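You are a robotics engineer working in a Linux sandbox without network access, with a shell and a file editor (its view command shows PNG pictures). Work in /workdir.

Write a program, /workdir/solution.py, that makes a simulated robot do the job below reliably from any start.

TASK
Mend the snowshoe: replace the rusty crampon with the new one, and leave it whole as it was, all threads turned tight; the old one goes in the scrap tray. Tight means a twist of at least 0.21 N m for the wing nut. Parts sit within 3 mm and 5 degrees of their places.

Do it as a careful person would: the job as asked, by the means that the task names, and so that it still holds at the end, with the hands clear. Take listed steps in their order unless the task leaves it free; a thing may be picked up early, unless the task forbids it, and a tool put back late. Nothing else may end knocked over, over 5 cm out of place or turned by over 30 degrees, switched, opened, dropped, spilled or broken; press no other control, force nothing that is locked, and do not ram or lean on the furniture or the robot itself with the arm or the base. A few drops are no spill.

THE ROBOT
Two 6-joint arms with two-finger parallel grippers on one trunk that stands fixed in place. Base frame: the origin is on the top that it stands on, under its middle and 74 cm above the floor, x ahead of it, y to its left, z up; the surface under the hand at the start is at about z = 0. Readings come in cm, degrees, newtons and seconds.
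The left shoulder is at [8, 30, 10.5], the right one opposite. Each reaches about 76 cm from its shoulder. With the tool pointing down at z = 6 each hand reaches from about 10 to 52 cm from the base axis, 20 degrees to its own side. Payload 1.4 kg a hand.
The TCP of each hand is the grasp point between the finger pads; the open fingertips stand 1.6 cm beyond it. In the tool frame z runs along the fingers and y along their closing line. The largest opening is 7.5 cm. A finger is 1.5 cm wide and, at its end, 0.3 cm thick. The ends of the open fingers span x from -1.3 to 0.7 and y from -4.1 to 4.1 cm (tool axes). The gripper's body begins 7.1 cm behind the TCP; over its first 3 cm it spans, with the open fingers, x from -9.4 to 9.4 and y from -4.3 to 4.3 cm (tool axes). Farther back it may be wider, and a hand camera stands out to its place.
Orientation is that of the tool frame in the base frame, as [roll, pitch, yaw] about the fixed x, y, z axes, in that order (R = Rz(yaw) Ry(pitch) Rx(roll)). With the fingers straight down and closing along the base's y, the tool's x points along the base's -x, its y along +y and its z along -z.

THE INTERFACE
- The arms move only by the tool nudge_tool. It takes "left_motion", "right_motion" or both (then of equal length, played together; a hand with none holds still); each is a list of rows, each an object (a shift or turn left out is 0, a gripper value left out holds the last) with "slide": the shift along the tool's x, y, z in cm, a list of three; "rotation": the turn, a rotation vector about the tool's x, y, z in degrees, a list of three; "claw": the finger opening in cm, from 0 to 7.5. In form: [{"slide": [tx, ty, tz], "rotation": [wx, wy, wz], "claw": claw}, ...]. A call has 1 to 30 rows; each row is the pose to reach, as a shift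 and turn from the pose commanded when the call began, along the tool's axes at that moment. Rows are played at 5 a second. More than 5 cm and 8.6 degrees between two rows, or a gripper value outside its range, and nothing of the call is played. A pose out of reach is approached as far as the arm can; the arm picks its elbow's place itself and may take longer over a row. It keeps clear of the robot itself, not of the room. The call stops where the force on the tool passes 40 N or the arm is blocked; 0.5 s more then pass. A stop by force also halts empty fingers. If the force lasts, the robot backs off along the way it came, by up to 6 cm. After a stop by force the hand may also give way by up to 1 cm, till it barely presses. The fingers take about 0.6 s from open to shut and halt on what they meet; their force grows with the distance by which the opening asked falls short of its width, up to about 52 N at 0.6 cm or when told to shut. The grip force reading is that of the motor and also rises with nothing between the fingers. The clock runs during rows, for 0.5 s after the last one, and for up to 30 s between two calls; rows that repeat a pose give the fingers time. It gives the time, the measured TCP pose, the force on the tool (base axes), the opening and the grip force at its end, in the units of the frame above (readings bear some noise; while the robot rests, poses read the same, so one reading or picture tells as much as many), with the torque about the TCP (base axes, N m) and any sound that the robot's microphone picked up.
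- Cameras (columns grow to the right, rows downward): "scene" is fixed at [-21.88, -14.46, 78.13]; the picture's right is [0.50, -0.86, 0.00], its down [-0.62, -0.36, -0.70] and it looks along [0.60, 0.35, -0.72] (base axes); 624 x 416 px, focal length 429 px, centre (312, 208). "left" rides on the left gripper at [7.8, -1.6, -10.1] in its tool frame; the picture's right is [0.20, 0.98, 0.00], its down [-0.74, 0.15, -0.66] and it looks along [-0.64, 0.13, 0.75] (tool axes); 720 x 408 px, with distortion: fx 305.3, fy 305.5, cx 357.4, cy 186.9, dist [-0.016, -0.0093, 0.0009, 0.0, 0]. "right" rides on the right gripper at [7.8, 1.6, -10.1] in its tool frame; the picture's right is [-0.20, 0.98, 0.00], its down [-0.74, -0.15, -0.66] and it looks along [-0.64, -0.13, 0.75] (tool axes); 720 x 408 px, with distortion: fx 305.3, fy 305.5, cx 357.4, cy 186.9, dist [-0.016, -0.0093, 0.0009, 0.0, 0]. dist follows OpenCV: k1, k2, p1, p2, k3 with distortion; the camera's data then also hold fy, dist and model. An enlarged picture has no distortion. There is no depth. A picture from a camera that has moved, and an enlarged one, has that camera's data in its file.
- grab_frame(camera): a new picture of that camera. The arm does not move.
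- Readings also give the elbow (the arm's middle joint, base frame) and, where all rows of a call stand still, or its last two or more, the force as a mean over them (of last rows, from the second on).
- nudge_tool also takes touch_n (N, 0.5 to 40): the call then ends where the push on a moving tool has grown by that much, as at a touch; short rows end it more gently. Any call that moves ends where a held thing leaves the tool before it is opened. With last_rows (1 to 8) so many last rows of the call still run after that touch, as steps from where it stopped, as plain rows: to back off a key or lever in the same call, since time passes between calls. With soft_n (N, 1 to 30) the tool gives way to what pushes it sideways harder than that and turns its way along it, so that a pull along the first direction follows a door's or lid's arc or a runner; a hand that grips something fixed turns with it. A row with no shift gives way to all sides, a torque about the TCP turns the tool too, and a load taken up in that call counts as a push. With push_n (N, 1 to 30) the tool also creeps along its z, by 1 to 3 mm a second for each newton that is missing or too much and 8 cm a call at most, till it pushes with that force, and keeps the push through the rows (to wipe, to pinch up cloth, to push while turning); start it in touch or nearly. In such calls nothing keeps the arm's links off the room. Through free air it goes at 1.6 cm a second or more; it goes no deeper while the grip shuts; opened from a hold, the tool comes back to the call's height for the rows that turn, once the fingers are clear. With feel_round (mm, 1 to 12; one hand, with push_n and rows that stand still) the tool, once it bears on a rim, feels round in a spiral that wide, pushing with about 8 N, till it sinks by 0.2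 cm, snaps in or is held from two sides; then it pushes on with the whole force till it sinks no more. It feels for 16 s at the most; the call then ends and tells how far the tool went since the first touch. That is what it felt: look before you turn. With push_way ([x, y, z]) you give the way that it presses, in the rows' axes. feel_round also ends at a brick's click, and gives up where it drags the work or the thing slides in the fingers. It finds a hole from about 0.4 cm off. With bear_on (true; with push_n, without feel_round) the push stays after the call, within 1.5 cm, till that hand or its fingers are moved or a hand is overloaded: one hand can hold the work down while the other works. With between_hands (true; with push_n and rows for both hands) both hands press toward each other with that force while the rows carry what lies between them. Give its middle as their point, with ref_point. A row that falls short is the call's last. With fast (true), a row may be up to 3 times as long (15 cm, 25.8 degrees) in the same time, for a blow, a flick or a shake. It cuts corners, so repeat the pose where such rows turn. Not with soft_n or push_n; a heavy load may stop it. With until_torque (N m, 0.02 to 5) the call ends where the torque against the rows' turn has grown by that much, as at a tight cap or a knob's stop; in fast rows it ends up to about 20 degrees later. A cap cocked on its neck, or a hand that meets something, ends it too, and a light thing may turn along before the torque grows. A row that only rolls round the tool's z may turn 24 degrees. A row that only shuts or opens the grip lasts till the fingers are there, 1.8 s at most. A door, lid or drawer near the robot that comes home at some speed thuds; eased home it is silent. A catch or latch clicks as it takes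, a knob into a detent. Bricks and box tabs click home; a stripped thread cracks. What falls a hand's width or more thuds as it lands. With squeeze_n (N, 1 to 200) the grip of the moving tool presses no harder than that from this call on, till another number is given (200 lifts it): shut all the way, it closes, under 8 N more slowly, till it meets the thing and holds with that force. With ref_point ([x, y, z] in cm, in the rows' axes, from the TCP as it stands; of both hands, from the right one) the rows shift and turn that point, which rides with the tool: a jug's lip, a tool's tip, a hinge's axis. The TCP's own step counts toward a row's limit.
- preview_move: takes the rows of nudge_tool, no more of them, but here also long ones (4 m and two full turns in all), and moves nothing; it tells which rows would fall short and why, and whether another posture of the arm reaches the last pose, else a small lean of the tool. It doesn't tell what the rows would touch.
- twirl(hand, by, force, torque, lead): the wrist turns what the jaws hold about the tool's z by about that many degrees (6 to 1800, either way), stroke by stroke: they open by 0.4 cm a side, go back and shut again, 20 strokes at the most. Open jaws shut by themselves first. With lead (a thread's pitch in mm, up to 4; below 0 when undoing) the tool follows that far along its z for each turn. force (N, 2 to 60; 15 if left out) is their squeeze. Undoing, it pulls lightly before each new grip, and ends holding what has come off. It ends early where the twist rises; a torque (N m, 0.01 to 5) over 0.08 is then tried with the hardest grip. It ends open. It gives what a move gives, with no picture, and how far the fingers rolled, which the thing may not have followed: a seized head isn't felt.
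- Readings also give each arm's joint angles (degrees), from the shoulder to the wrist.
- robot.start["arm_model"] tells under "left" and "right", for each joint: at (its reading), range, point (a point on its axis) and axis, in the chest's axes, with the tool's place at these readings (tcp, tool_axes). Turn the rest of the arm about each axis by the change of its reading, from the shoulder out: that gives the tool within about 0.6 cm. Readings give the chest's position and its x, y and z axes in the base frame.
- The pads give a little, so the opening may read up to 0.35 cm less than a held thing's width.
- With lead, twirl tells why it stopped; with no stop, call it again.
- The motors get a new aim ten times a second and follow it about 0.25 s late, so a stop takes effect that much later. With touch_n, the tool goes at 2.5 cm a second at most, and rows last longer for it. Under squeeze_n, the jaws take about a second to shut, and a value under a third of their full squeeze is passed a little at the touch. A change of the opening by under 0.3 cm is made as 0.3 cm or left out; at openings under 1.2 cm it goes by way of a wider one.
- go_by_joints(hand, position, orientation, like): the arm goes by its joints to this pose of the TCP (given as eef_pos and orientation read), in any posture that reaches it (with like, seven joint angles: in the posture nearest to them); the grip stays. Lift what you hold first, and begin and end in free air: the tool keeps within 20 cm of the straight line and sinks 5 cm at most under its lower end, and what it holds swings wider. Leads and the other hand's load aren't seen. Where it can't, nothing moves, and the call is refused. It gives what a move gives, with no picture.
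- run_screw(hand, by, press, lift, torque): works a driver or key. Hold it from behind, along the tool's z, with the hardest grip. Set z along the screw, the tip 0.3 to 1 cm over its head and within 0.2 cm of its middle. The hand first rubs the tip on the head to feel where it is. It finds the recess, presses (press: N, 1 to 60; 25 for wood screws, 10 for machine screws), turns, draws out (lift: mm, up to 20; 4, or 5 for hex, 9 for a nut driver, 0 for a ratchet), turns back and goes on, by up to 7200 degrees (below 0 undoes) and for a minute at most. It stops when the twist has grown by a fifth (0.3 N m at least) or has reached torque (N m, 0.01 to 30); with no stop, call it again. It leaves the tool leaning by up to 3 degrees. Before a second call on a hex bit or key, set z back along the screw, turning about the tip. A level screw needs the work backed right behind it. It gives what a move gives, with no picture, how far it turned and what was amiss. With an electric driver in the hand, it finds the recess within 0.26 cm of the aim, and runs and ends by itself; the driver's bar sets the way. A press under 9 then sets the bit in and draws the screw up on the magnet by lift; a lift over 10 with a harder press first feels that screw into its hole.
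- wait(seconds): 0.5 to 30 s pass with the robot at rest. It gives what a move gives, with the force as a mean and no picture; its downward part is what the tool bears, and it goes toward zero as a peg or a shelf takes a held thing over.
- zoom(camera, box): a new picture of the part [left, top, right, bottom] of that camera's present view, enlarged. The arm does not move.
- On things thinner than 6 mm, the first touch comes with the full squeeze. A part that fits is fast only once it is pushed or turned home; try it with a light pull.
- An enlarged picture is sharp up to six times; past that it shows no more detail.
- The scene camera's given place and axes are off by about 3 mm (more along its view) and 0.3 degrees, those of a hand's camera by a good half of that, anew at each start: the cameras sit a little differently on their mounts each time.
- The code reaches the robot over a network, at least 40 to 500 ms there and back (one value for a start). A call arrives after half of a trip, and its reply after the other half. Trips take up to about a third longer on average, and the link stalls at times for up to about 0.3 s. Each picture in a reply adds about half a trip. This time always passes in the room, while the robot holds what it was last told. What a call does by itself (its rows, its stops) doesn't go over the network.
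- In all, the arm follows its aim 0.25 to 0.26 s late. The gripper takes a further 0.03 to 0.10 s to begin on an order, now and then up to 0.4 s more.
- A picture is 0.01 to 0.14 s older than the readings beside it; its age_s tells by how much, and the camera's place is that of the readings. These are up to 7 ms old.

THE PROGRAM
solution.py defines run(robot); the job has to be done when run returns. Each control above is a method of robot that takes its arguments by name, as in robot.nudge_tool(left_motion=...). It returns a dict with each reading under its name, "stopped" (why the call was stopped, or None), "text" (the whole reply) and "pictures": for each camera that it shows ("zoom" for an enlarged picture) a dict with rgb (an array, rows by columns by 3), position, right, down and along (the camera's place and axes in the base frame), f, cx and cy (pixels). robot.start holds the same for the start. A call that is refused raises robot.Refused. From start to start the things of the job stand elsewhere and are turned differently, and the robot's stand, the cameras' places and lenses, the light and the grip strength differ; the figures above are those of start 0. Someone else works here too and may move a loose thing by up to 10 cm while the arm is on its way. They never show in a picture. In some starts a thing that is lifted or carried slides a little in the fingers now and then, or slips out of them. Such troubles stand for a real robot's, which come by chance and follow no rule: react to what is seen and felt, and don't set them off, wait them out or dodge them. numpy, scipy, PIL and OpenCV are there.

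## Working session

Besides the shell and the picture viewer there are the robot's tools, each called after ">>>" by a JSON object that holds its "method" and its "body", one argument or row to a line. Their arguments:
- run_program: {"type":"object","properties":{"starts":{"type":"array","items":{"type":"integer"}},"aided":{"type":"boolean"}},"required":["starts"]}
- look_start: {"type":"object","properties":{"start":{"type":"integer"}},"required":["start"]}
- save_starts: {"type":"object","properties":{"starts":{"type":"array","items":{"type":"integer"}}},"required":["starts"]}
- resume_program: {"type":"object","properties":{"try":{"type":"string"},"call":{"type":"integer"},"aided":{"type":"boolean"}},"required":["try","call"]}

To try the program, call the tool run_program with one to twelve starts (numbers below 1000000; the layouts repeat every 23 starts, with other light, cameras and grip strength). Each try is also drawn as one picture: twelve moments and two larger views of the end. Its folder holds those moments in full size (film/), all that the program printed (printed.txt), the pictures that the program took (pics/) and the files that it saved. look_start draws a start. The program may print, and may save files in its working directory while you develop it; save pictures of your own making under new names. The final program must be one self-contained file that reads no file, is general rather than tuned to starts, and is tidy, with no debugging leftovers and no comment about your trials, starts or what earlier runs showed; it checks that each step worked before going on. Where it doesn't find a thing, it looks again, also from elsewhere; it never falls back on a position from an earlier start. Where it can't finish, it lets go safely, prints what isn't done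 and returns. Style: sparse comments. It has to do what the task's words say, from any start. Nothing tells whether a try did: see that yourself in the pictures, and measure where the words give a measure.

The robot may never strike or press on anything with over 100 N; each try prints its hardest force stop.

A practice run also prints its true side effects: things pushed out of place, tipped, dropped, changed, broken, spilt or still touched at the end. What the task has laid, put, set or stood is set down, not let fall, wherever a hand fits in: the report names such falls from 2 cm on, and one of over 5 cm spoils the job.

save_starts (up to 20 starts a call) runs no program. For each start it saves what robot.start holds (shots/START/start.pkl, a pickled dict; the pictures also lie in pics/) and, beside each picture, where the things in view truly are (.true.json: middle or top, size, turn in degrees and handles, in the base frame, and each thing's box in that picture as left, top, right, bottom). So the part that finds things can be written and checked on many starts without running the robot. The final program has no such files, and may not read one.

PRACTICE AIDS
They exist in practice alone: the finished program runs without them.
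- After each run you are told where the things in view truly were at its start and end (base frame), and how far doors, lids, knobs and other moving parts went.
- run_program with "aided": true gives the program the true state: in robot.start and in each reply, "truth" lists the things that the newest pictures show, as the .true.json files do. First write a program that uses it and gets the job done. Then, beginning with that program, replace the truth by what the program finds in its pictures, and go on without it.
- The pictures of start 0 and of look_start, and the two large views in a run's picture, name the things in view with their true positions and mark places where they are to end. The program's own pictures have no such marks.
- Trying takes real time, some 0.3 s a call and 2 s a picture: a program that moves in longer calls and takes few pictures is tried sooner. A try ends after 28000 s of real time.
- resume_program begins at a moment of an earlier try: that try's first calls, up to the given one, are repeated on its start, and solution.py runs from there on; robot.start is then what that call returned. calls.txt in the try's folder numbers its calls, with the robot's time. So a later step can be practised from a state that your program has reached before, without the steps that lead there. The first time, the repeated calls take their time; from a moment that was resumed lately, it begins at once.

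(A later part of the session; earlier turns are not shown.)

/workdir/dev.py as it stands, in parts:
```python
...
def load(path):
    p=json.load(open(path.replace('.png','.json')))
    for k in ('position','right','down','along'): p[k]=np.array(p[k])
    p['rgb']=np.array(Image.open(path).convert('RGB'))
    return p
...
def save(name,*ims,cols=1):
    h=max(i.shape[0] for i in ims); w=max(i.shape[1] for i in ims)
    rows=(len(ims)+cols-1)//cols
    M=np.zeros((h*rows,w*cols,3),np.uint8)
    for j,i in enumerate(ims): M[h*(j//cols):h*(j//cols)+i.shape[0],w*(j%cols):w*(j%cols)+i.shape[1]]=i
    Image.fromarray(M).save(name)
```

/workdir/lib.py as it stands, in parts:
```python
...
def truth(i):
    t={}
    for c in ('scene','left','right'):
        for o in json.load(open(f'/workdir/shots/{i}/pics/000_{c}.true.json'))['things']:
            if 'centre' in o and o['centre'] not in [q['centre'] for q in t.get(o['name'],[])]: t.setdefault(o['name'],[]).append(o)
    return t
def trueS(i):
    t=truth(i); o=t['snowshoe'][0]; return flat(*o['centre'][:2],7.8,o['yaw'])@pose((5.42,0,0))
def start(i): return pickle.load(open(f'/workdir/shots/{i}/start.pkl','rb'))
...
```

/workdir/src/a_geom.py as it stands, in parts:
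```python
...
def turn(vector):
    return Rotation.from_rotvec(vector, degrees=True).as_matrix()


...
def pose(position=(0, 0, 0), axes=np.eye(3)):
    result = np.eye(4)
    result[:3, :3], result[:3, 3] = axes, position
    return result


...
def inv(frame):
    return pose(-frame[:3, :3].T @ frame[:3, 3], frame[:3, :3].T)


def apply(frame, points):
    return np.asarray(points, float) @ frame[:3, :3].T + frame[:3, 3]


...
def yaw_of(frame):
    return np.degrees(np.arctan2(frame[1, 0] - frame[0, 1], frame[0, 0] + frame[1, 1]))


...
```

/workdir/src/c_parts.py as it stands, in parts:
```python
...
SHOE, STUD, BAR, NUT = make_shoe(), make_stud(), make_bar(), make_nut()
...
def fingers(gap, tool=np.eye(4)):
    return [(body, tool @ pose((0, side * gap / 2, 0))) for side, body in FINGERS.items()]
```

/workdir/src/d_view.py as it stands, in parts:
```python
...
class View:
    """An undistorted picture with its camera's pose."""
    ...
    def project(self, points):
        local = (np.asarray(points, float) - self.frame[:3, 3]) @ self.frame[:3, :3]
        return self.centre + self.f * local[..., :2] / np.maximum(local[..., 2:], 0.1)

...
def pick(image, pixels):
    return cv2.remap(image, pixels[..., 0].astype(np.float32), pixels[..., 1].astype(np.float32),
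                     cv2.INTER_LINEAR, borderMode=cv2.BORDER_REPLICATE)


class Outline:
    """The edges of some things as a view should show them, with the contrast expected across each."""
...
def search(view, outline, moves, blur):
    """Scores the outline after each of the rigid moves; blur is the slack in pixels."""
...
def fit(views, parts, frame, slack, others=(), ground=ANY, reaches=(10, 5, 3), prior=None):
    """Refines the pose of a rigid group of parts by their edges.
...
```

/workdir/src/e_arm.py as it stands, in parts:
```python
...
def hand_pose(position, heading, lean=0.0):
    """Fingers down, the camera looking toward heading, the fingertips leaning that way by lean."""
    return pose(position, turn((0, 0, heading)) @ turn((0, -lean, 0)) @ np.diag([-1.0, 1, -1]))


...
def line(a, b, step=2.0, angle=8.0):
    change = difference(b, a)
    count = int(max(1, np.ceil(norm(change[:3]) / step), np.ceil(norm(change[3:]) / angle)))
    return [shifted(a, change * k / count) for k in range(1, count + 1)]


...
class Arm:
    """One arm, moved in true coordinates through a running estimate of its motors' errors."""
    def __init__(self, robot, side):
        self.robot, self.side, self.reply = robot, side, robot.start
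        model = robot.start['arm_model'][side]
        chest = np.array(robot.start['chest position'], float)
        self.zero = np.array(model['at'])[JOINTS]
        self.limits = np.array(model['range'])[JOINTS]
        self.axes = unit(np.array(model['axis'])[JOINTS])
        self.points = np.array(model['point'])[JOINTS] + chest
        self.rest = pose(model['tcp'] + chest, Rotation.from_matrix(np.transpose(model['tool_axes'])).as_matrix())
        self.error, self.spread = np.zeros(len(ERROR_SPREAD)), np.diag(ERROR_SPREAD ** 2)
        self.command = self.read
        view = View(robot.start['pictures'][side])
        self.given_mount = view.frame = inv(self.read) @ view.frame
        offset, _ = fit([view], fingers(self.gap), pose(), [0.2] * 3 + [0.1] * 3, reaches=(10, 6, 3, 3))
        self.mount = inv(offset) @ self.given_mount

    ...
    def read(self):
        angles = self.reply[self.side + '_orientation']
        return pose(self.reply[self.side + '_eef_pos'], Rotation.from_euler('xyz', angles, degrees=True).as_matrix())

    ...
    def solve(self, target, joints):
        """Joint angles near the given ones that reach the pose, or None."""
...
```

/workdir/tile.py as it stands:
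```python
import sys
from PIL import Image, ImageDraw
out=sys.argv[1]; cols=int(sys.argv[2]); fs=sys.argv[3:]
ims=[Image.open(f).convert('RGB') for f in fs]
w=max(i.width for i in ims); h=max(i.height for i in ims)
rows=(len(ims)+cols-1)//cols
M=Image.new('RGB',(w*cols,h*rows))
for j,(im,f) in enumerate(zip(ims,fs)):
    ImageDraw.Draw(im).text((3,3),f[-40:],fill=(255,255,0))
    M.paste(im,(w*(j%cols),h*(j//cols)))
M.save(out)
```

>>> {"method": "run_program", "body": {
  "starts": [5,22],
  "aided": true
}}

```text
start 5: the program ran to its end; ended at 403 s after 220 calls; force stops 0; side effects: none; picture: runs/013_start5/film.png
truly, at the start (base frame, cm): crampon middle [27.9, -9.1, 1.1], turned -45.0 degrees; clamp bar middle [33.5, 20.0, 9.3], turned -90.0 degrees; wing nut middle [33.5, 23.4, 9.9], turned -90.0 degrees; wing nut middle [33.5, 16.6, 9.9], turned -90.0 degrees; rusty crampon middle [33.5, 20.0, 8.9], turned -90.0 degrees; scrap top [30.1, 62.6, 0.4], turned -106.0 degrees; snowshoe middle [33.5, 25.4, 6.0], turned -90.0 degrees; leaflet middle [58.6, 30.8, 13.3], turned -80.0 degrees; scrap tray middle [30.1, 62.6, 1.6], turned -106.0 degrees
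truly, at the end (base frame, cm): crampon middle [27.9, -9.1, 1.1], turned -45.0 degrees; clamp bar middle [33.6, 19.8, 9.3], turned -90.0 degrees; wing nut middle [33.6, 23.2, 10.5], turned 175.0 degrees; wing nut middle [33.6, 16.4, 9.9], turned -90.0 degrees; rusty crampon middle [33.6, 19.8, 8.9], turned -90.0 degrees; scrap top [30.1, 62.6, 0.4], turned -106.0 degrees; snowshoe middle [33.6, 25.2, 6.0], turned -90.0 degrees; leaflet middle [58.6, 30.8, 13.3], turned -80.0 degrees; scrap tray middle [30.1, 62.6, 1.6], turned -106.0 degrees
ed 180 t=355.1 F=[2.9, -0.5, 1.7] T=[0.07, -0.1, -0.07] gap=2.91 g=28.0 roll=93.4 stop=None [-0.04 -0.07 -0.03  0.43  0.52 -0.53] []
  pull t=356.6 F=[-0.5, -0.7, -2.8] T=[0.01, -0.02, 0.02] gap=2.91 g=27.8 roll=93.5 stop=None 0.35
  look [-0.07 -0.04  0.01  0.45 -0.22 -0.27] 0.92 nut [ -3.41  -0.02   1.74  -0.06   0.38 -93.32] 0.83 tool in nut [-0.04  0.21  2.63]
  look [ 0.    0.   -0.05 -0.34  0.39  0.47] 0.9 nut [ -3.4    0.03   1.38  -0.06  -0.76 -92.17] 0.93 tool in nut [-0.08 -0.12  2.94]
27 grip t=365.4 F=[2.5, -0.2, 0.3] T=[-0.06, 0.01, 0.0] gap=2.91 g=25.2 roll=-69.5 stop=None [-0.03 -0.04 -0.23 -0.2   0.51  0.5 ] [-0.01 -0.05 -0.23 -0.2   0.51  0.4 ]
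  turned 180 t=368.6 F=[2.9, -1.2, 0.9] T=[0.03, -0.02, -0.06] gap=2.91 g=29.8 roll=92.8 stop=None [-0.09 -0.05  0.01  0.08  0.41 -0.38] []
  pull t=370.1 F=[-0.5, -1.0, -1.4] T=[-0.03, -0.02, 0.04] gap=2.91 g=28.9 roll=92.9 stop=None 0.4
  look [-0.03 -0.02  0.02  0.49 -0.25 -0.25] 0.92 nut [-3.42  0.02  1.83 -0.23  0.51 86.24] 0.88 tool in nut [ 0.04 -0.06  2.51]
  look [ 0.    0.03 -0.06 -0.35  0.42  0.39] 0.89 nut [-3.4   0.01  1.33 -0.64 -0.08 85.84] 0.94 tool in nut [0.03 0.11 2.98]
28 grip t=378.3 F=[2.4, -0.1, 1.8] T=[-0.03, 0.0, 0.0] gap=2.91 g=23.5 roll=-71.8 stop=None [ 0.   -0.03 -0.04 -0.11  0.69  0.68] [ 0.03 -0.03 -0.04 -0.2   0.71  0.18]
  turned 180 t=381.5 F=[5.0, -0.8, 2.5] T=[0.0, -0.02, -0.06] gap=2.91 g=28.1 roll=90.5 stop=None [-0.03 -0.08 -0.04  0.05  0.24 -0.35] []
  pull t=383.0 F=[-0.7, -0.6, -2.2] T=[-0.07, -0.01, 0.0] gap=2.91 g=27.3 roll=90.8 stop=None 0.41
  look [-0.03  0.03  0.03  0.37 -0.19 -0.1 ] 0.94 nut [ -3.4   -0.03   1.82   0.33   0.42 -95.77] 0.85 tool in nut [-0.03  0.03  2.65]
  look [-0.01  0.03 -0.05 -0.34  0.29  0.14] 0.9 nut [ -3.4    0.02   1.38   0.02  -0.72 -94.74] 0.92 tool in nut [-0.06 -0.14  3.07]
29 grip t=391.6 F=[3.6, -0.1, 1.3] T=[0.0, 0.06, 0.02] gap=2.91 g=25.0 roll=-72.2 stop=None [ 0.05  0.03 -0.07 -0.22  0.33  0.4 ] [ 0.04  0.04 -0.08 -0.22  0.34  0.4 ]
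  turned 180 t=394.9 F=[0.9, 0.0, -0.2] T=[0.01, -0.05, -0.07] gap=2.91 g=25.3 roll=90.6 stop=None [-0.05 -0.05 -0.01  0.35  0.57 -0.28] []
  pull t=396.4 F=[0.2, 0.9, -1.6] T=[0.03, -0.01, -0.04] gap=2.91 g=25.6 roll=90.6 stop=None 0.41
  look [-0.04 -0.06 -0.    0.47 -0.18 -0.32] 0.93 nut [-3.39 -0.06  1.78  0.64 -0.31 83.44] 0.83 tool in nut [ 0.05 -0.12  2.7 ]
  look [-0.02 -0.01 -0.03 -0.38  0.29  0.4 ] 0.88 nut [-3.4   0.03  1.37 -0.78 -0.05 84.14] 0.93 tool in nut [0.1  0.16 3.  ]

start 22: the program ran to its end; ended at 227 s after 122 calls; force stops 0; side effects: none; picture: runs/013_start22/film.png
truly, at the start (base frame, cm): crampon middle [31.2, -13.9, 1.1], turned -19.0 degrees; clamp bar middle [33.5, 10.0, 9.3], turned -90.0 degrees; wing nut middle [33.5, 13.4, 9.9], turned -90.0 degrees; wing nut middle [33.5, 6.6, 9.9], turned -90.0 degrees; rusty crampon middle [33.5, 10.0, 8.9], turned -90.0 degrees; scrap top [30.2, 51.9, 0.4], turned -108.0 degrees; snowshoe middle [33.5, 15.4, 6.0], turned -90.0 degrees; leaflet middle [59.1, 27.2, 13.3], turned -88.0 degrees; scrap tray middle [30.2, 51.9, 1.6], turned -108.0 degrees
truly, at the end (base frame, cm): crampon middle [31.2, -13.9, 1.1], turned -19.0 degrees; clamp bar middle [33.5, 9.8, 9.3], turned -90.0 degrees; wing nut middle [33.5, 13.2, 10.5], turned -118.0 degrees; wing nut middle [33.5, 6.4, 9.9], turned -90.0 degrees; rusty crampon middle [33.5, 9.8, 8.9], turned -90.0 degrees; scrap top [30.2, 51.9, 0.4], turned -108.0 degrees; snowshoe middle [33.6, 15.1, 6.0], turned -90.0 degrees; leaflet middle [59.1, 27.2, 13.3], turned -88.0 degrees; scrap tray middle [30.2, 51.9, 1.6], turned -108.0 degrees
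9 g=26.0 roll=-88.7 stop=None [ 0.11 -0.01 -0.17  0.32  0.71  0.45] [ 0.07 -0.04 -0.13  0.08  0.41  0.07]
  turned 180 t=185.1 F=[5.8, -2.3, 1.0] T=[-0.04, 0.07, -0.05] gap=2.9 g=25.2 roll=75.8 stop=None [-0.02 -0.24 -0.04  0.09  0.66 -0.48] []
  pull t=186.4 F=[0.2, -0.4, -2.2] T=[-0.04, 0.0, 0.0] gap=2.9 g=25.6 roll=75.8 stop=None 0.42
  look [ 0.03  0.05  0.04 -0.01  0.03 -0.27] 0.91 nut [-3.43 -0.06  1.91  0.58 -0.74 53.93] 0.75 tool in nut [-0.06 -0.19  2.52]
  look [ 0.03  0.03 -0.01  0.01 -0.03  0.34] 0.95 nut [-3.41 -0.04  2.06  0.55 -0.8  79.57] 0.32 tool in nut [0.15 0.23 2.26]
15 grip t=195.0 F=[-3.6, 4.1, -1.8] T=[-0.04, -0.01, -0.03] gap=1.88 g=0.0 roll=-62.6 stop=None [-0.23 -0.02  0.03 -0.12  0.09 -0.64] [ 0.08 -0.15  0.03 -0.41 -0.36 -0.51]
  turned 172 t=198.2 F=[-0.4, 0.7, -2.0] T=[-0.08, -0.03, 0.0] gap=0.0 g=31.1 roll=94.7 stop=None [ 0.56 -0.28 -0.05 -0.25 -0.92 -0.26] []
  pull t=199.6 F=[-1.6, 0.6, -1.8] T=[-0.01, -0.03, 0.02] gap=0.0 g=31.0 roll=94.8 stop=None 0.36
  look [-0.09  0.01  0.09 -0.11  0.15 -0.26] 0.87 nut [  -3.4     0.01    2.61   -0.08   -0.03 -138.08] 0.38 tool in nut [0.3  0.03 2.63]
  look [ 0.05  0.02 -0.07  0.05 -0.02  0.32] 0.89 nut [  -3.41   -0.02    2.7     0.03    0.22 -141.71] 0.47 tool in nut [ 0.1  -0.21  1.75]
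16 grip t=208.5 F=[-1.6, 1.2, -1.8] T=[-0.03, -0.04, 0.04] gap=1.95 g=0.0 roll=-102.8 stop=None [ 0.23 -0.09 -0.14  0.27  0.37  0.42] [ 0.1   0.06 -0.15  0.36  0.45  0.21]
  turned 180 t=211.7 F=[4.1, -2.4, 1.6] T=[-0.03, 0.03, -0.01] gap=0.07 g=0.0 roll=62.4 stop=None [-0.13 -0.1  -0.12  0.2   1.14 -0.66] []
  pull t=213.0 F=[-0.8, 0.7, -1.8] T=[-0.04, 0.0, 0.01] gap=0.07 g=0.0 roll=62.4 stop=None 0.35
  look [-0.1  -0.05  0.05  0.02 -0.15 -0.4 ] 0.86 nut [-3.41 -0.    2.66  0.06 -0.1  28.02] 0.37 tool in nut [-0.01 -0.38  2.95]
  look [-0.05  0.04 -0.04 -0.12  0.07  0.35] 0.94 nut [-3.41 -0.    2.72  0.03  0.06 37.62] 0.34 tool in nut [-0.04  0.1   2.56]
17 grip t=221.9 F=[1.4, -0.6, 0.3] T=[0.04, 0.01, -0.01] gap=0.0 g=41.0 roll=-103.4 stop=None [ 0.06 -0.11 -0.15  0.26  0.67  0.24] [-0.16  0.05 -0.2   0.5   0.86  0.13]
  turned 180 t=225.0 F=[4.7, -1.6, 1.4] T=[-0.01, 0.06, -0.07] gap=0.0 g=40.5 roll=61.8 stop=None [-0.05 -0.15 -0.08  0.21  0.58 -0.26] []
  pull t=226.4 F=[-1.0, 0.4, -2.1] T=[-0.05, 0.0, -0.03] gap=0.0 g=40.8 roll=61.8 stop=None 0.58
  look [-0.04  0.14  0.03  0.02  0.04 -0.15] 0.88 nut [  -3.4     0.      2.67   -0.15   -0.13 -134.31] 0.38 tool in nut [-0.09 -0.02  3.13]
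free
```

```bash
cd /workdir; grep -v pull runs/013_start22/printed.txt | sed 's/F=.*stop=None//' | cut -c1-120 | head -58
```

```text
  look [ 0.23  0.14 -0.06  2.61 -0.81 -0.48] 0.94 nut [-3.39  0.    0.77  0.22  0.08  0.49] 0.88 tool in nut [-0.26  0.1
  look [-0.2  -0.02 -0.04  0.11  0.12 -0.36] 0.87 nut [-3.4   0.    0.76 -0.07 -0.   -0.11] 0.92 tool in nut [ 0.18 -0.0
  look [-0.11  0.16 -0.06  0.01 -0.01  0.35] 0.89 nut [-3.4  -0.01  0.78  0.1  -0.15 -0.28] 0.83 tool in nut [-0.32  0.0
  look [-0.02 -0.08  0.05  0.17 -0.01 -0.14] 0.9 nut [-3.39  0.    0.75  0.01  0.19  0.45] 0.79 tool in nut [0.07 0.16 4
0 grip t=43.4  [-0.02  0.05 -0.07  0.02  0.11  0.23] [-0.01  0.02 -0.07 -0.28  0.31  0.34]
  turned 72 t=45.1  [-0.16 -0.01 -0.08  0.36  0.65 -1.04] []
  look [ 0.11 -0.   -0.05 -0.07  0.07 -0.14] 0.9 nut [-3.39 -0.    0.77 -0.32 -0.04 69.96] 0.9 tool in nut [0.07 0.3  3.
1 grip t=51.0  [ 0.02  0.02 -0.08  0.32  0.8   0.36] [ 0.05 -0.05 -0.09  0.22  0.52  0.17]
  turned 180 t=54.2  [-0.14 -0.23 -0.07 -0.19  0.64 -1.08] []
  look [ 0.03  0.02  0.01  0.01 -0.08 -0.17] 0.88 nut [  -3.4    -0.01    0.82    0.03   -0.2  -111.6 ] 0.88 tool in nut
2 grip t=60.4  [-0.07  0.01 -0.21  0.3   0.62  0.39] [ 0.04 -0.01 -0.22  0.23  0.44  0.2 ]
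  turned 180 t=63.5  [-0.12 -0.18 -0.03  0.06  0.96 -1.08] []
  look [ 0.04  0.04 -0.01  0.08 -0.01  0.12] 0.87 nut [-3.39 -0.01  0.89 -0.22 -0.21 66.93] 0.89 tool in nut [-0.06  0.2
3 grip t=69.4  [-0.    0.09 -0.16  0.34  0.81  0.36] [ 0.03  0.04 -0.15  0.26  0.63  0.17]
  turned 180 t=72.5  [-0.12 -0.17 -0.08 -0.12  0.65 -0.95] []
  look [-0.01  0.03 -0.02 -0.   -0.04  0.04] 0.89 nut [  -3.4    -0.02    0.93    0.3    -0.07 -114.49] 0.93 tool in nut
4 grip t=78.8  [ 0.02  0.09 -0.2   0.25  0.8   0.51] [ 0.07  0.04 -0.19  0.17  0.63  0.22]
  turned 180 t=81.9  [-0.09 -0.19 -0.07  0.18  0.82 -0.74] []
  look [ 0.   -0.02  0.02 -0.04 -0.06  0.04] 0.9 nut [-3.4  -0.02  0.99 -0.11 -0.29 64.07] 0.93 tool in nut [0.   0.19 3
5 grip t=88.1  [ 0.02  0.1  -0.21  0.33  0.7   0.28] [ 0.04  0.05 -0.21  0.29  0.62  0.08]
  turned 180 t=91.3  [-0.09 -0.19 -0.06 -0.15  0.39 -0.83] []
  look [-0.03  0.03 -0.01  0.01 -0.03 -0.1 ] 0.9 nut [  -3.4    -0.02    1.05    0.4    -0.11 -117.08] 0.91 tool in nut 
6 grip t=97.2  [ 0.03 -0.02 -0.02  0.33  0.86  0.25] [ 0.03 -0.05 -0.03  0.11  0.65  0.07]
  turned 180 t=100.3  [-0.07 -0.19 -0.1  -0.    0.6  -1.33] []
  look [-0.02  0.01 -0.01  0.   -0.03 -0.07] 0.92 nut [-3.4  -0.02  1.09  0.02 -0.34 60.81] 0.89 tool in nut [0.02 0.25 
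7 grip t=106.5  [ 0.01 -0.02 -0.18  0.21  0.58  0.33] [ 0.03 -0.01 -0.18  0.12  0.42  0.04]
  turned 180 t=109.7  [-0.1  -0.18 -0.05  0.25  0.65 -0.85] []
  look [-0.03 -0.01  0.04  0.02 -0.02 -0.1 ] 0.92 nut [  -3.4    -0.02    1.14    0.27   -0.03 -120.93] 0.91 tool in nut
8 grip t=115.7  [-0.03 -0.02 -0.22  0.45  0.75  0.48] [-0.01 -0.07 -0.23  0.3   0.5   0.29]
  turned 180 t=119.0  [-0.14 -0.25 -0.04  0.02  0.71 -0.94] []
  look [ 0.01  0.1  -0.03 -0.02  0.02  0.21] 0.93 nut [-3.4  -0.02  1.18  0.05 -0.22 57.96] 0.91 tool in nut [0.   0.31 
9 grip t=124.7  [ 0.09  0.02 -0.15  0.44  0.73  0.55] [ 0.07  0.02 -0.21  0.39  0.65  0.46]
  turned 180 t=127.8  [-0.1  -0.18 -0.06  0.13  0.85 -1.23] []
  look [-0.01 -0.01  0.02 -0.02  0.01 -0.15] 0.94 nut [  -3.4    -0.03    1.23    0.14    0.16 -123.9 ] 0.9 tool in nut 
10 grip t=134.4  [ 0.03  0.03 -0.3   0.31  0.71  0.11] [ 0.04 -0.02 -0.3   0.25  0.62  0.11]
  turned 180 t=137.6  [-0.15 -0.19 -0.06  0.06  0.89 -0.84] []
  look [ 0.    0.03  0.   -0.01  0.03 -0.  ] 0.95 nut [-3.4  -0.03  1.29  0.07 -0.2  54.75] 0.9 tool in nut [-0.06  0.36
11 grip t=144.2  [ 0.1   0.08 -0.19  0.45  0.57  0.57] [ 0.12  0.07 -0.17  0.22  0.25  0.39]
  turned 180 t=147.3  [-0.11 -0.18 -0.03  0.1   0.89 -0.77] []
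  look [ 0.15 -0.02  0.05 -0.04 -0.09 -0.51] 0.91 nut [  -3.4     0.02    1.34   -0.28    0.3  -125.9 ] 0.84 tool in nut
  look [-0.07  0.04  0.02  0.02  0.08  0.43] 0.94 nut [  -3.4    -0.03    1.34    0.15    0.16 -126.33] 0.92 tool in nut
12 grip t=156.6  [-0.03  0.03 -0.24  0.31  0.57  0.41] [ 0.01 -0.01 -0.25  0.19  0.42  0.22]
  turned 180 t=159.7  [-0.08 -0.08 -0.03  0.05  0.53 -0.57] []
  look [ 0.04 -0.    0.02 -0.05  0.11 -0.25] 0.9 nut [-3.43 -0.03  1.84  0.55 -0.45 54.6 ] 0.8 tool in nut [-0.04 -0.13 
  look [-0.02  0.01 -0.08  0.02  0.01  0.32] 0.94 nut [-3.4  -0.    1.34 -0.09  0.15 53.  ] 0.86 tool in nut [0.1  0.26 
13 grip t=169.3  [ 0.11 -0.   -0.2   0.47  0.7   0.43] [ 0.06  0.02 -0.29  0.53  0.78  0.42]
  turned 180 t=172.5  [-0.1  -0.16 -0.06  0.32  0.68 -0.55] []
  look [-0.   -0.01  0.06  0.04  0.   -0.34] 0.92 nut [  -3.41    0.01    1.73    0.12    0.13 -127.9 ] 0.85 tool in nut
  look [-0.04 -0.04 -0.06 -0.08 -0.    0.28] 0.95 nut [  -3.41   -0.04    1.35    0.16    0.2  -127.66] 0.86 tool in nut
14 grip t=182.0  [ 0.11 -0.01 -0.17  0.32  0.71  0.45] [ 0.07 -0.04 -0.13  0.08  0.41  0.07]
  turned 180 t=185.1  [-0.02 -0.24 -0.04  0.09  0.66 -0.48] []
  look [ 0.03  0.05  0.04 -0.01  0.03 -0.27] 0.91 nut [-3.43 -0.06  1.91  0.58 -0.74 53.93] 0.75 tool in nut [-0.06 -0.1
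  look [ 0.03  0.03 -0.01  0.01 -0.03  0.34] 0.95 nut [-3.41 -0.04  2.06  0.55 -0.8  79.57] 0.32 tool in nut [0.15 0.23 
15 grip t=195.0  [-0.23 -0.02  0.03 -0.12  0.09 -0.64] [ 0.08 -0.15  0.03 -0.41 -0.36 -0.51]
  turned 172 t=198.2  [ 0.56 -0.28 -0.05 -0.25 -0.92 -0.26] []
  look [-0.09  0.01  0.09 -0.11  0.15 -0.26] 0.87 nut [  -3.4     0.01    2.61   -0.08   -0.03 -138.08] 0.38 tool in nut
  look [ 0.05  0.02 -0.07  0.05 -0.02  0.32] 0.89 nut [  -3.41   -0.02    2.7     0.03    0.22 -141.71] 0.47 tool in nut
16 grip t=208.5  [ 0.23 -0.09 -0.14  0.27  0.37  0.42] [ 0.1   0.06 -0.15  0.36  0.45  0.21]
```

```bash
cd /workdir; ls runs/005_start22/pics | head -40; ls runs/003_start6/pics runs/013_start22/film; python3 tile.py v/a.png 2 shots/5/pics/000_left.png shots/22/pics/000_left.png shots/0/pics/000_left.png shots/1/pics/000_left.png
```

```text
000_left.json
000_left.png
000_right.json
000_right.png
000_scene.json
000_scene.png
002_left.json
002_left.png
003_zoom.json
003_zoom.png
004_zoom.json
004_zoom.png
007_left.json
007_left.png
008_zoom.json
008_zoom.png
009_zoom.json
009_zoom.png
012_left.json
012_left.png
013_zoom.json
013_zoom.png
014_zoom.json
014_zoom.png
016_left.json
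016_left.png
017_zoom.json
017_zoom.png
018_zoom.json
018_zoom.png
021_left.json
021_left.png
022_zoom.json
022_zoom.png
023_zoom.json
023_zoom.png
025_left.json
025_left.png
026_zoom.json
026_zoom.png
runs/003_start6/pics:
000_left.json
000_left.png
000_right.json
000_right.png
000_scene.json
000_scene.png
001_zoom.json
001_zoom.png
002_zoom.json
002_zoom.png
003_zoom.json
003_zoom.png
004_zoom.json
004_zoom.png

runs/013_start22/film:
00_0s.png
01_21s.png
02_37s.png
03_54s.png
04_73s.png
05_91s.png
06_103s.png
07_122s.png
08_149s.png
09_175s.png
10_195s.png
11_227s.png
```

View /workdir/v/a.png

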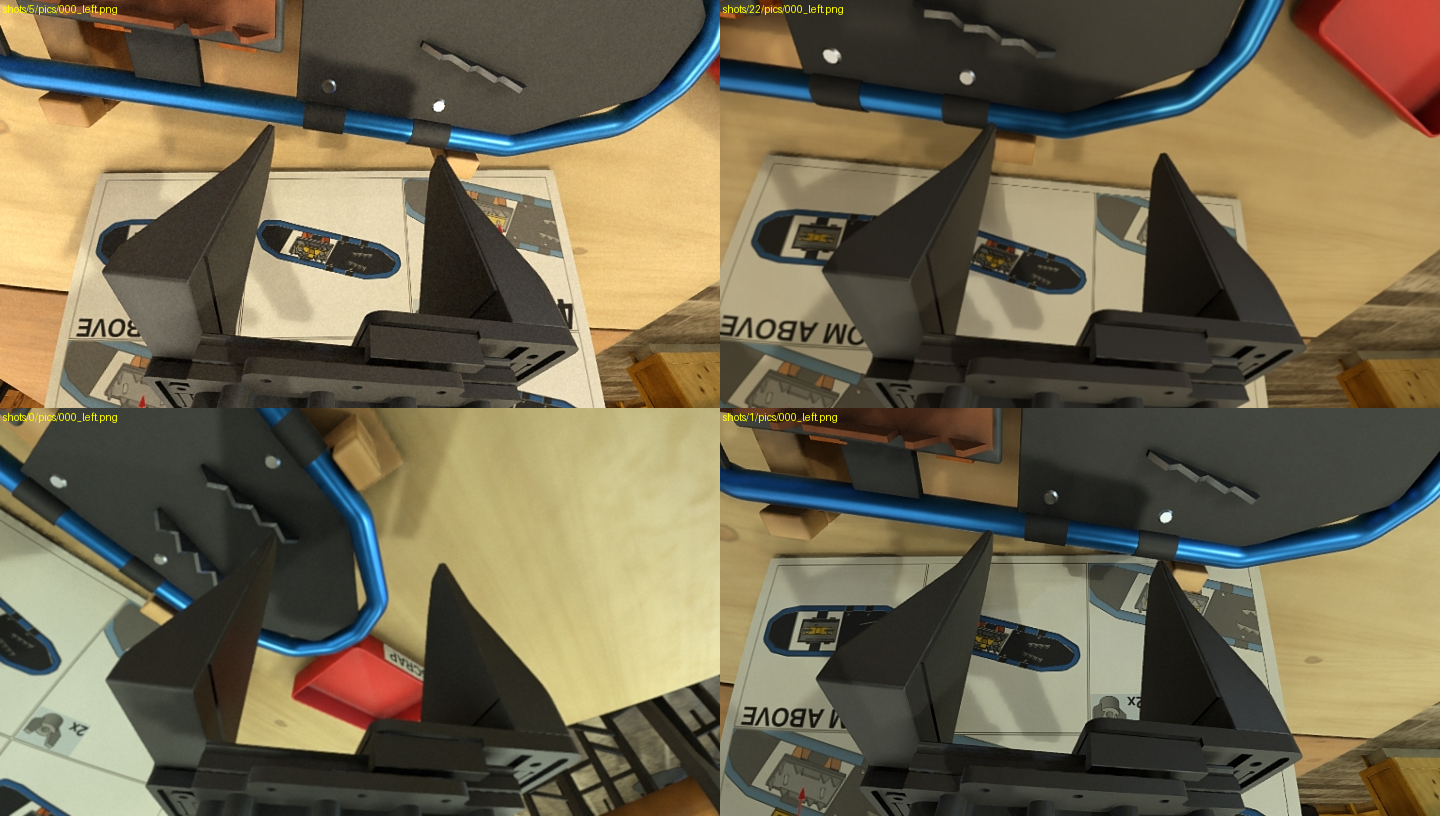

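```bash
cd /workdir; cat > t7.py <<'E'
from lib import *
class R: pass
ims=[]
for i in (5,0,1,8):
    r=R(); r.start=start(i); A=Arm(r,'left'); S=trueS(i)
    v=View(r.start['pictures']['left']); v.frame=A.read@A.mount
    oth=fingers(A.gap,A.read)
    o=Outline(v,[(SHOE,S)],oth)
    c=v.frame
    mv=[c@pose((0,0,0),turn((a,b,g)))@inv(c) for a in np.arange(-4,4.1,.5) for b in np.arange(-4,4.1,.5) for g in (-2,0,2)]
    T=mv[search(v,o,mv,4).argmax()]@S
    T,sh=fit([v],[(SHOE,pose())],T,[1,1,1,5,5,5],oth,reaches=(15,10,6,4,3)); print(i,sh)
    xs,ys=np.meshgrid(np.arange(-28,0,1/25),np.arange(8,-8,-1/25))
    im=pick(v.rgb,v.project(apply(T,np.dstack([xs,ys,xs*0-.68])))).copy()
    im=(255*(im/255.)**.6).astype(np.uint8)
    for x in range(-28,0,2):
        cv2.line(im,(int((x+28)*25),0),(int((x+28)*25),400),(0,160,0),1); cv2.putText(im,str(x),(int((x+28)*25),12),0,.4,(255,255,0))
    for y in range(-8,8,2): cv2.line(im,(0,int((8-y)*25)),(700,int((8-y)*25)),(0,160,0),1)
    ims.append(im)
save('a',*ims,cols=2)
# reach
for i in range(23):
    r=R(); r.start=start(i); A=Arm(r,'left'); S=trueS(i)
    if i not in (0,5,22,6,8,4,1,2,3): continue
    out=[]
    for sx in (3.4,-3.4,-9,-21):
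      p=apply(S,(sx,0,0)); az=np.degrees(np.arctan2(p[1]-30,p[0]-6))
      for h in (az,az-90):
        zs=[z for z in np.arange(10,19,.25) if (q:=A.solve(hand_pose((*p[:2],z),h),A.joints+[0,0,0,0,0,az-h])) is not None and abs(q[3])<88]
        out.append(max(zs))
    print(i,S[:2,3],round(yaw_of(S)),round(az),out)
E
python3 t7.py; grep -n "def save" -A8 dev.py
```

```text
5 0.9368563510011579
0 0.8277714658715537
1 0.9272604792141844
8 0.8409514187985393
22:def save(name,*ims,cols=1):
23-    h=max(i.shape[0] for i in ims); w=max(i.shape[1] for i in ims)
24-    rows=(len(ims)+cols-1)//cols
25-    M=np.zeros((h*rows,w*cols,3),np.uint8)
26-    for j,i in enumerate(ims): M[h*(j//cols):h*(j//cols)+i.shape[0],w*(j%cols):w*(j%cols)+i.shape[1]]=i
27-    Image.fromarray(M).save(name)Traceback (most recent call last):
    format = EXTENSION[ext]
             ~~~~~~~~~^^^^^
KeyError: ''

The above exception was the direct cause of the following exception:

Traceback (most recent call last):
  File "/workdir/t7.py", line 20, in <module>
    save('a',*ims,cols=2)
    ~~~~^^^^^^^^^^^^^^^^^
  File "/workdir/dev.py", line 27, in save
    Image.fromarray(M).save(name)
    ~~~~~~~~~~~~~~~~~~~~~~~^^^^^^
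ValueError: unknown file extension: 
```

View /workdir/v/a.png

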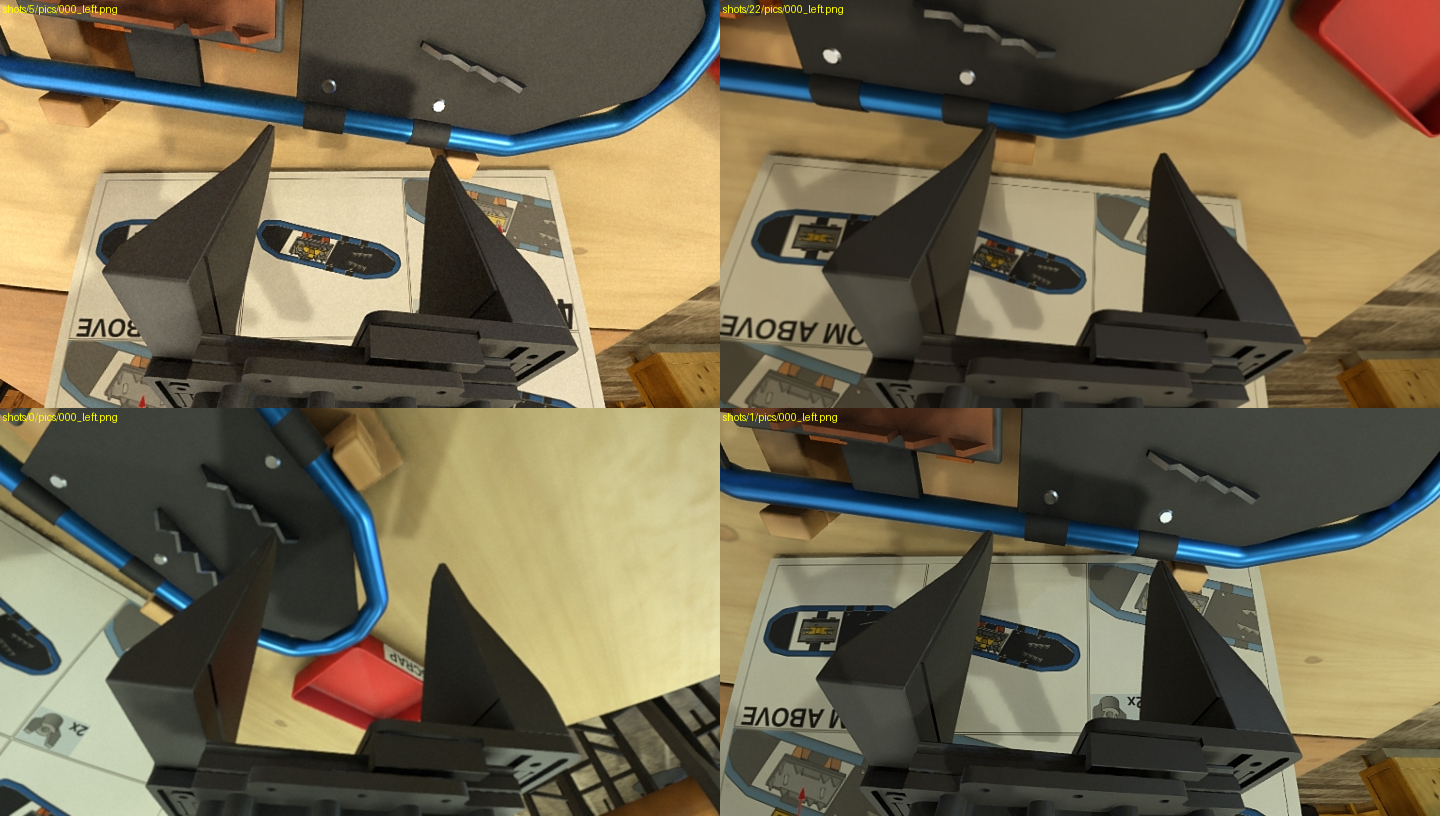

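```bash
cd /workdir; sed -i "s#save('a',#save('v/a.png',#" t7.py; python3 t7.py
```

```text
5 0.9368563510011579
0 0.8277714658715537
1 0.9272604792141844
8 0.8409514187985393
0 [30.77 11.57] -135 -5 [np.float64(16.5), np.float64(17.5), np.float64(16.25), np.float64(17.5), np.float64(15.5), np.float64(17.0), np.float64(11.25), np.float64(14.25)]
1 [33.5  19.98] -90 22 [np.float64(16.5), np.float64(17.5), np.float64(17.25), np.float64(17.75), np.float64(17.5), np.float64(17.75), np.float64(16.75), np.float64(17.75)]
2 [33.5   9.98] -90 2 [np.float64(14.0), np.float64(16.0), np.float64(16.0), np.float64(17.25), np.float64(16.75), np.float64(17.75), np.float64(17.5), np.float64(17.75)]
3 [33.5  19.98] -90 22 [np.float64(16.5), np.float64(17.5), np.float64(17.25), np.float64(17.75), np.float64(17.5), np.float64(17.75), np.float64(16.75), np.float64(17.75)]
4 [33.5   9.98] -90 2 [np.float64(14.0), np.float64(16.0), np.float64(16.0), np.float64(17.25), np.float64(16.75), np.float64(17.75), np.float64(17.5), np.float64(18.0)]
5 [33.5  19.98] -90 22 [np.float64(16.5), np.float64(17.5), np.float64(17.25), np.float64(17.75), np.float64(17.5), np.float64(17.75), np.float64(16.75), np.float64(17.75)]
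6 [23.67  4.57] -135 -18 [np.float64(16.25), np.float64(17.25), np.float64(16.5), np.float64(17.5), np.float64(16.5), np.float64(17.5), np.float64(15.0), np.float64(16.75)]
8 [27.27 15.17] -135 0 [np.float64(17.75), np.float64(18.0), np.float64(17.5), np.float64(18.0), np.float64(17.0), np.float64(17.75), np.float64(14.0), np.float64(16.0)]
22 [33.5   9.98] -90 2 [np.float64(14.0), np.float64(16.0), np.float64(16.0), np.float64(17.25), np.float64(16.75), np.float64(17.75), np.float64(17.5), np.float64(17.75)]
```

View /workdir/v/a.png

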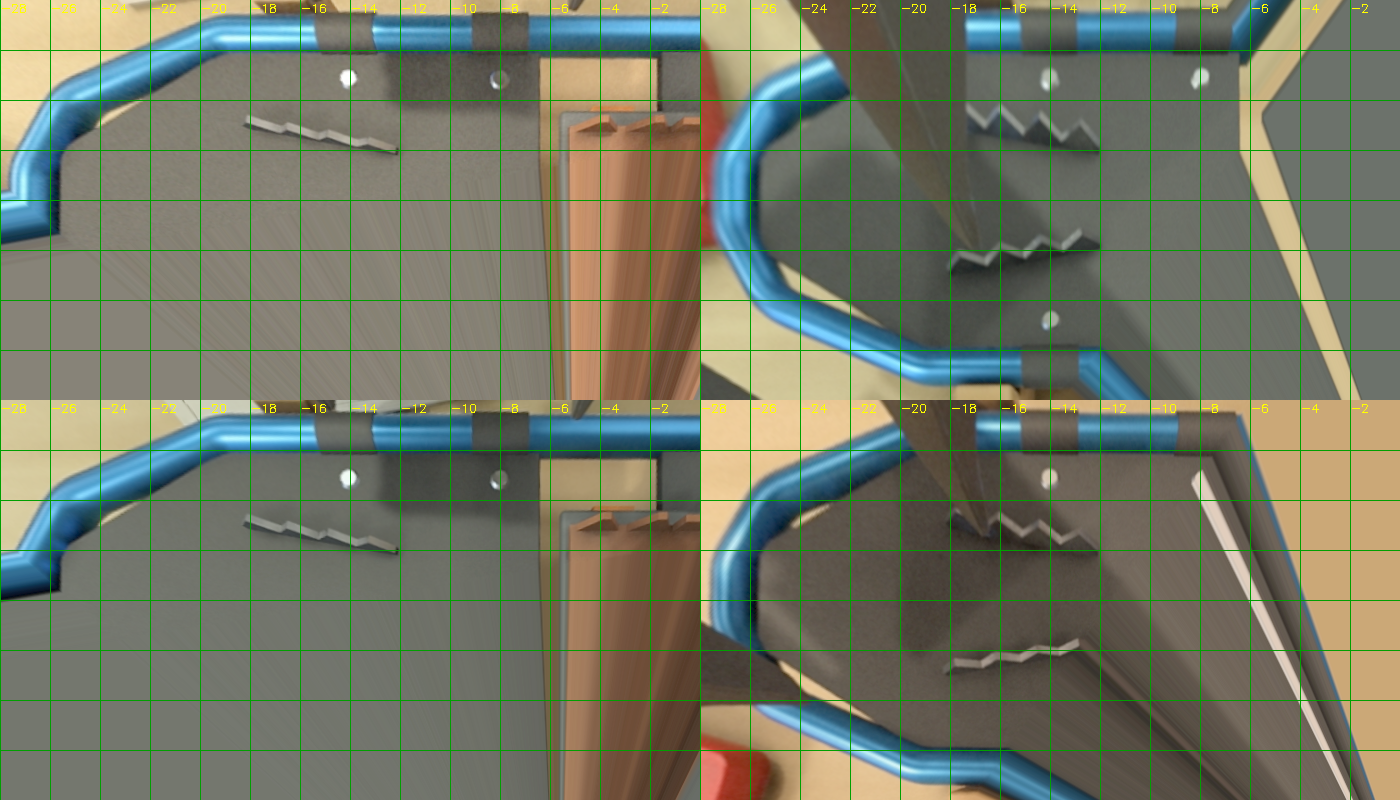

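```bash
cd /workdir; cat shots/0/pics/000_scene.true.json | python3 -c "
import json,sys
for t in json.load(sys.stdin)['things']: print({k:v for k,v in t.items() if k!='box'})"; python3 - <<'E'
from lib import *
for i in range(23):
    t=truth(i); S=trueS(i); s=start(i)
    f=lambda n:[ (*np.round(o['centre'][:2]).astype(int).tolist(),round(o['yaw'])) for o in t.get(n,[])]
    print(i,np.round(S[:2,3]),round(yaw_of(S)),'cr',f('crampon'),'tray',f('scrap tray'),'leaf',f('leaflet'),'R',np.round(s['right_eef_pos'][:2]),'L',np.round(s['left_eef_pos'][:2]))
E
```

```text
{'name': 'crampon', 'centre': [21.0, -9.7, 1.1], 'size': [10.8, 5.4, 2.1], 'yaw': -108.0, 'tilt': 0, 'foot_top_z': [0.0, 2.1]}
{'name': 'clamp bar', 'centre': [30.7, 11.7, 9.3], 'size': [9.2, 2.1, 2.3], 'yaw': -135.0, 'tilt': 0, 'foot_top_z': [8.1, 10.4]}
{'name': 'wing nut', 'centre': [33.2, 14.1, 9.9], 'size': [3.0, 1.7, 2.5], 'yaw': -135.0, 'tilt': 0, 'foot_top_z': [8.6, 11.1]}
{'name': 'wing nut', 'centre': [28.3, 9.3, 9.9], 'size': [3.0, 1.7, 2.5], 'yaw': -135.0, 'tilt': 0, 'foot_top_z': [8.6, 11.1]}
{'name': 'rusty crampon', 'centre': [30.8, 11.7, 8.9], 'size': [10.8, 5.4, 2.1], 'yaw': -135.0, 'tilt': 0, 'foot_top_z': [7.8, 9.9]}
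{'name': 'scrap', 'top': [63.9, 35.7, 0.4], 'size': [15.4, 11.4], 'yaw': -122.0}
{'name': 'snowshoe', 'centre': [34.6, 15.4, 6.0], 'size': [44.8, 15.7, 7.4], 'yaw': -135.0, 'tilt': 0, 'foot_top_z': [2.3, 9.8]}
{'name': 'scrap tray', 'centre': [63.9, 35.7, 1.6], 'size': [16.0, 12.0, 3.2], 'yaw': -122.0, 'tilt': 0, 'foot_top_z': [0.0, 3.2]}
{'name': 'leaflet', 'centre': [56.2, -0.8, 13.3], 'size': [42.0, 19.3, 26.5], 'yaw': -131.0, 'tilt': 0, 'foot_top_z': [0.0, 26.5]}
{'name': 'leaflet', 'centre': [73.3, -23.8, 13.3], 'size': [42.0, 19.3, 26.5], 'yaw': 45.0, 'tilt': 0, 'foot_top_z': [0.0, 26.5]}
0 [31. 12.] -135 cr [(21, -10, -108)] tray [(64, 36, -122)] leaf [(56, -1, -131), (73, -24, 45)] R [ 40. -30.] L [40. 30.]
1 [34. 20.] -90 cr [(30, -4, -19)] tray [(22, 61, -112)] leaf [(57, 27, -80)] R [ 40. -30.] L [40. 30.]
2 [34. 10.] -90 cr [(42, -18, 178)] tray [(35, 53, -109)] leaf [(62, 26, -92)] R [ 40. -30.] L [40. 30.]
3 [34. 20.] -90 cr [(39, -15, 159)] tray [(35, 60, -69)] leaf [(60, 30, -84)] R [ 40. -30.] L [40. 30.]
4 [34. 10.] -90 cr [(27, -27, -63)] tray [(35, 50, -120)] leaf [(57, 26, -94)] R [ 40. -30.] L [40. 30.]
5 [34. 20.] -90 cr [(28, -9, -45)] tray [(30, 63, -106)] leaf [(59, 31, -80)] R [ 40. -30.] L [40. 30.]
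6 [24.  5.] -135 cr [(16, -16, 55)] tray [(56, 32, -148)] leaf [(45, -18, -128)] R [ 24. -46.] L [40. 30.]
7 [31. 12.] -135 cr [(21, -14, 168)] tray [(61, 43, -169)] leaf [(55, 1, -147), (73, -24, 45)] R [ 40. -30.] L [40. 30.]
8 [27. 15.] -135 cr [(15, -4, -157)] tray [(48, 50, -151)] leaf [(59, 5, -136), (70, -20, 45)] R [ 39. -22.] L [40. 30.]
9 [31. 12.] -135 cr [(12, -11, 155)] tray [(51, 48, -103)] leaf [(47, -9, -141), (73, -24, 45)] R [ 40. -30.] L [40. 30.]
10 [24.  5.] -135 cr [(9, -13, 131)] tray [(59, 28, -142)] leaf [(50, -7, -137), (66, -31, 45)] R [ 40. -30.] L [40. 30.]
11 [34. 10.] -90 cr [(33, -22, -15)] tray [(29, 51, -71)] leaf [(56, 28, -85)] R [ 40. -30.] L [40. 30.]
12 [27.  8.] -135 cr [(9, -14, 84)] tray [(60, 35, -140)] leaf [(70, -27, 45), (58, 1, -130)] R [ 40. -30.] L [40. 30.]
13 [31. 19.] -135 cr [(15, 0, 72)] tray [(59, 46, -123)] leaf [(47, -3, -121), (73, -17, 45)] R [ 40. -30.] L [39. 30.]
14 [34. 10.] -90 cr [(39, -18, 106)] tray [(27, 50, -97)] leaf [(59, 7, -103)] R [ 40. -30.] L [40. 30.]
15 [31. 12.] -135 cr [(9, -5, -127)] tray [(62, 40, -125)] leaf [(56, -1, -149), (73, -24, 45)] R [ 40. -30.] L [40. 30.]
16 [34. 20.] -90 cr [(33, -8, 141)] tray [(36, 63, -119)] leaf [(62, 25, -91)] R [ 40. -30.] L [40. 29.]
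17 [31. 12.] -135 cr [(12, -9, -112)] tray [(56, 45, -109)] leaf [(54, -6, -139), (73, -24, 45)] R [ 40. -30.] L [40. 30.]
18 [34. 10.] -90 cr [(38, -18, 39)] tray [(32, 49, -84)] leaf [(57, 12, -83)] R [ 40. -30.] L [40. 30.]
19 [31. 19.] -135 cr [(15, 4, -167)] tray [(62, 44, -165)] leaf [(44, -4, -125), (73, -17, 45)] R [ 40. -30.] L [40. 30.]
20 [24.  5.] -135 cr [(23, -22, 127)] tray [(44, 38, -141)] leaf [(66, -31, 45), (51, -5, -146)] R [ 40. -30.] L [40. 30.]
21 [34. 20.] -90 cr [(22, -12, 31)] tray [(30, 63, -113)] leaf [(56, 20, -100)] R [ 40. -30.] L [40. 30.]
22 [34. 10.] -90 cr [(31, -14, -19)] tray [(30, 52, -108)] leaf [(59, 27, -88)] R [ 40. -30.] L [40. 30.]
```

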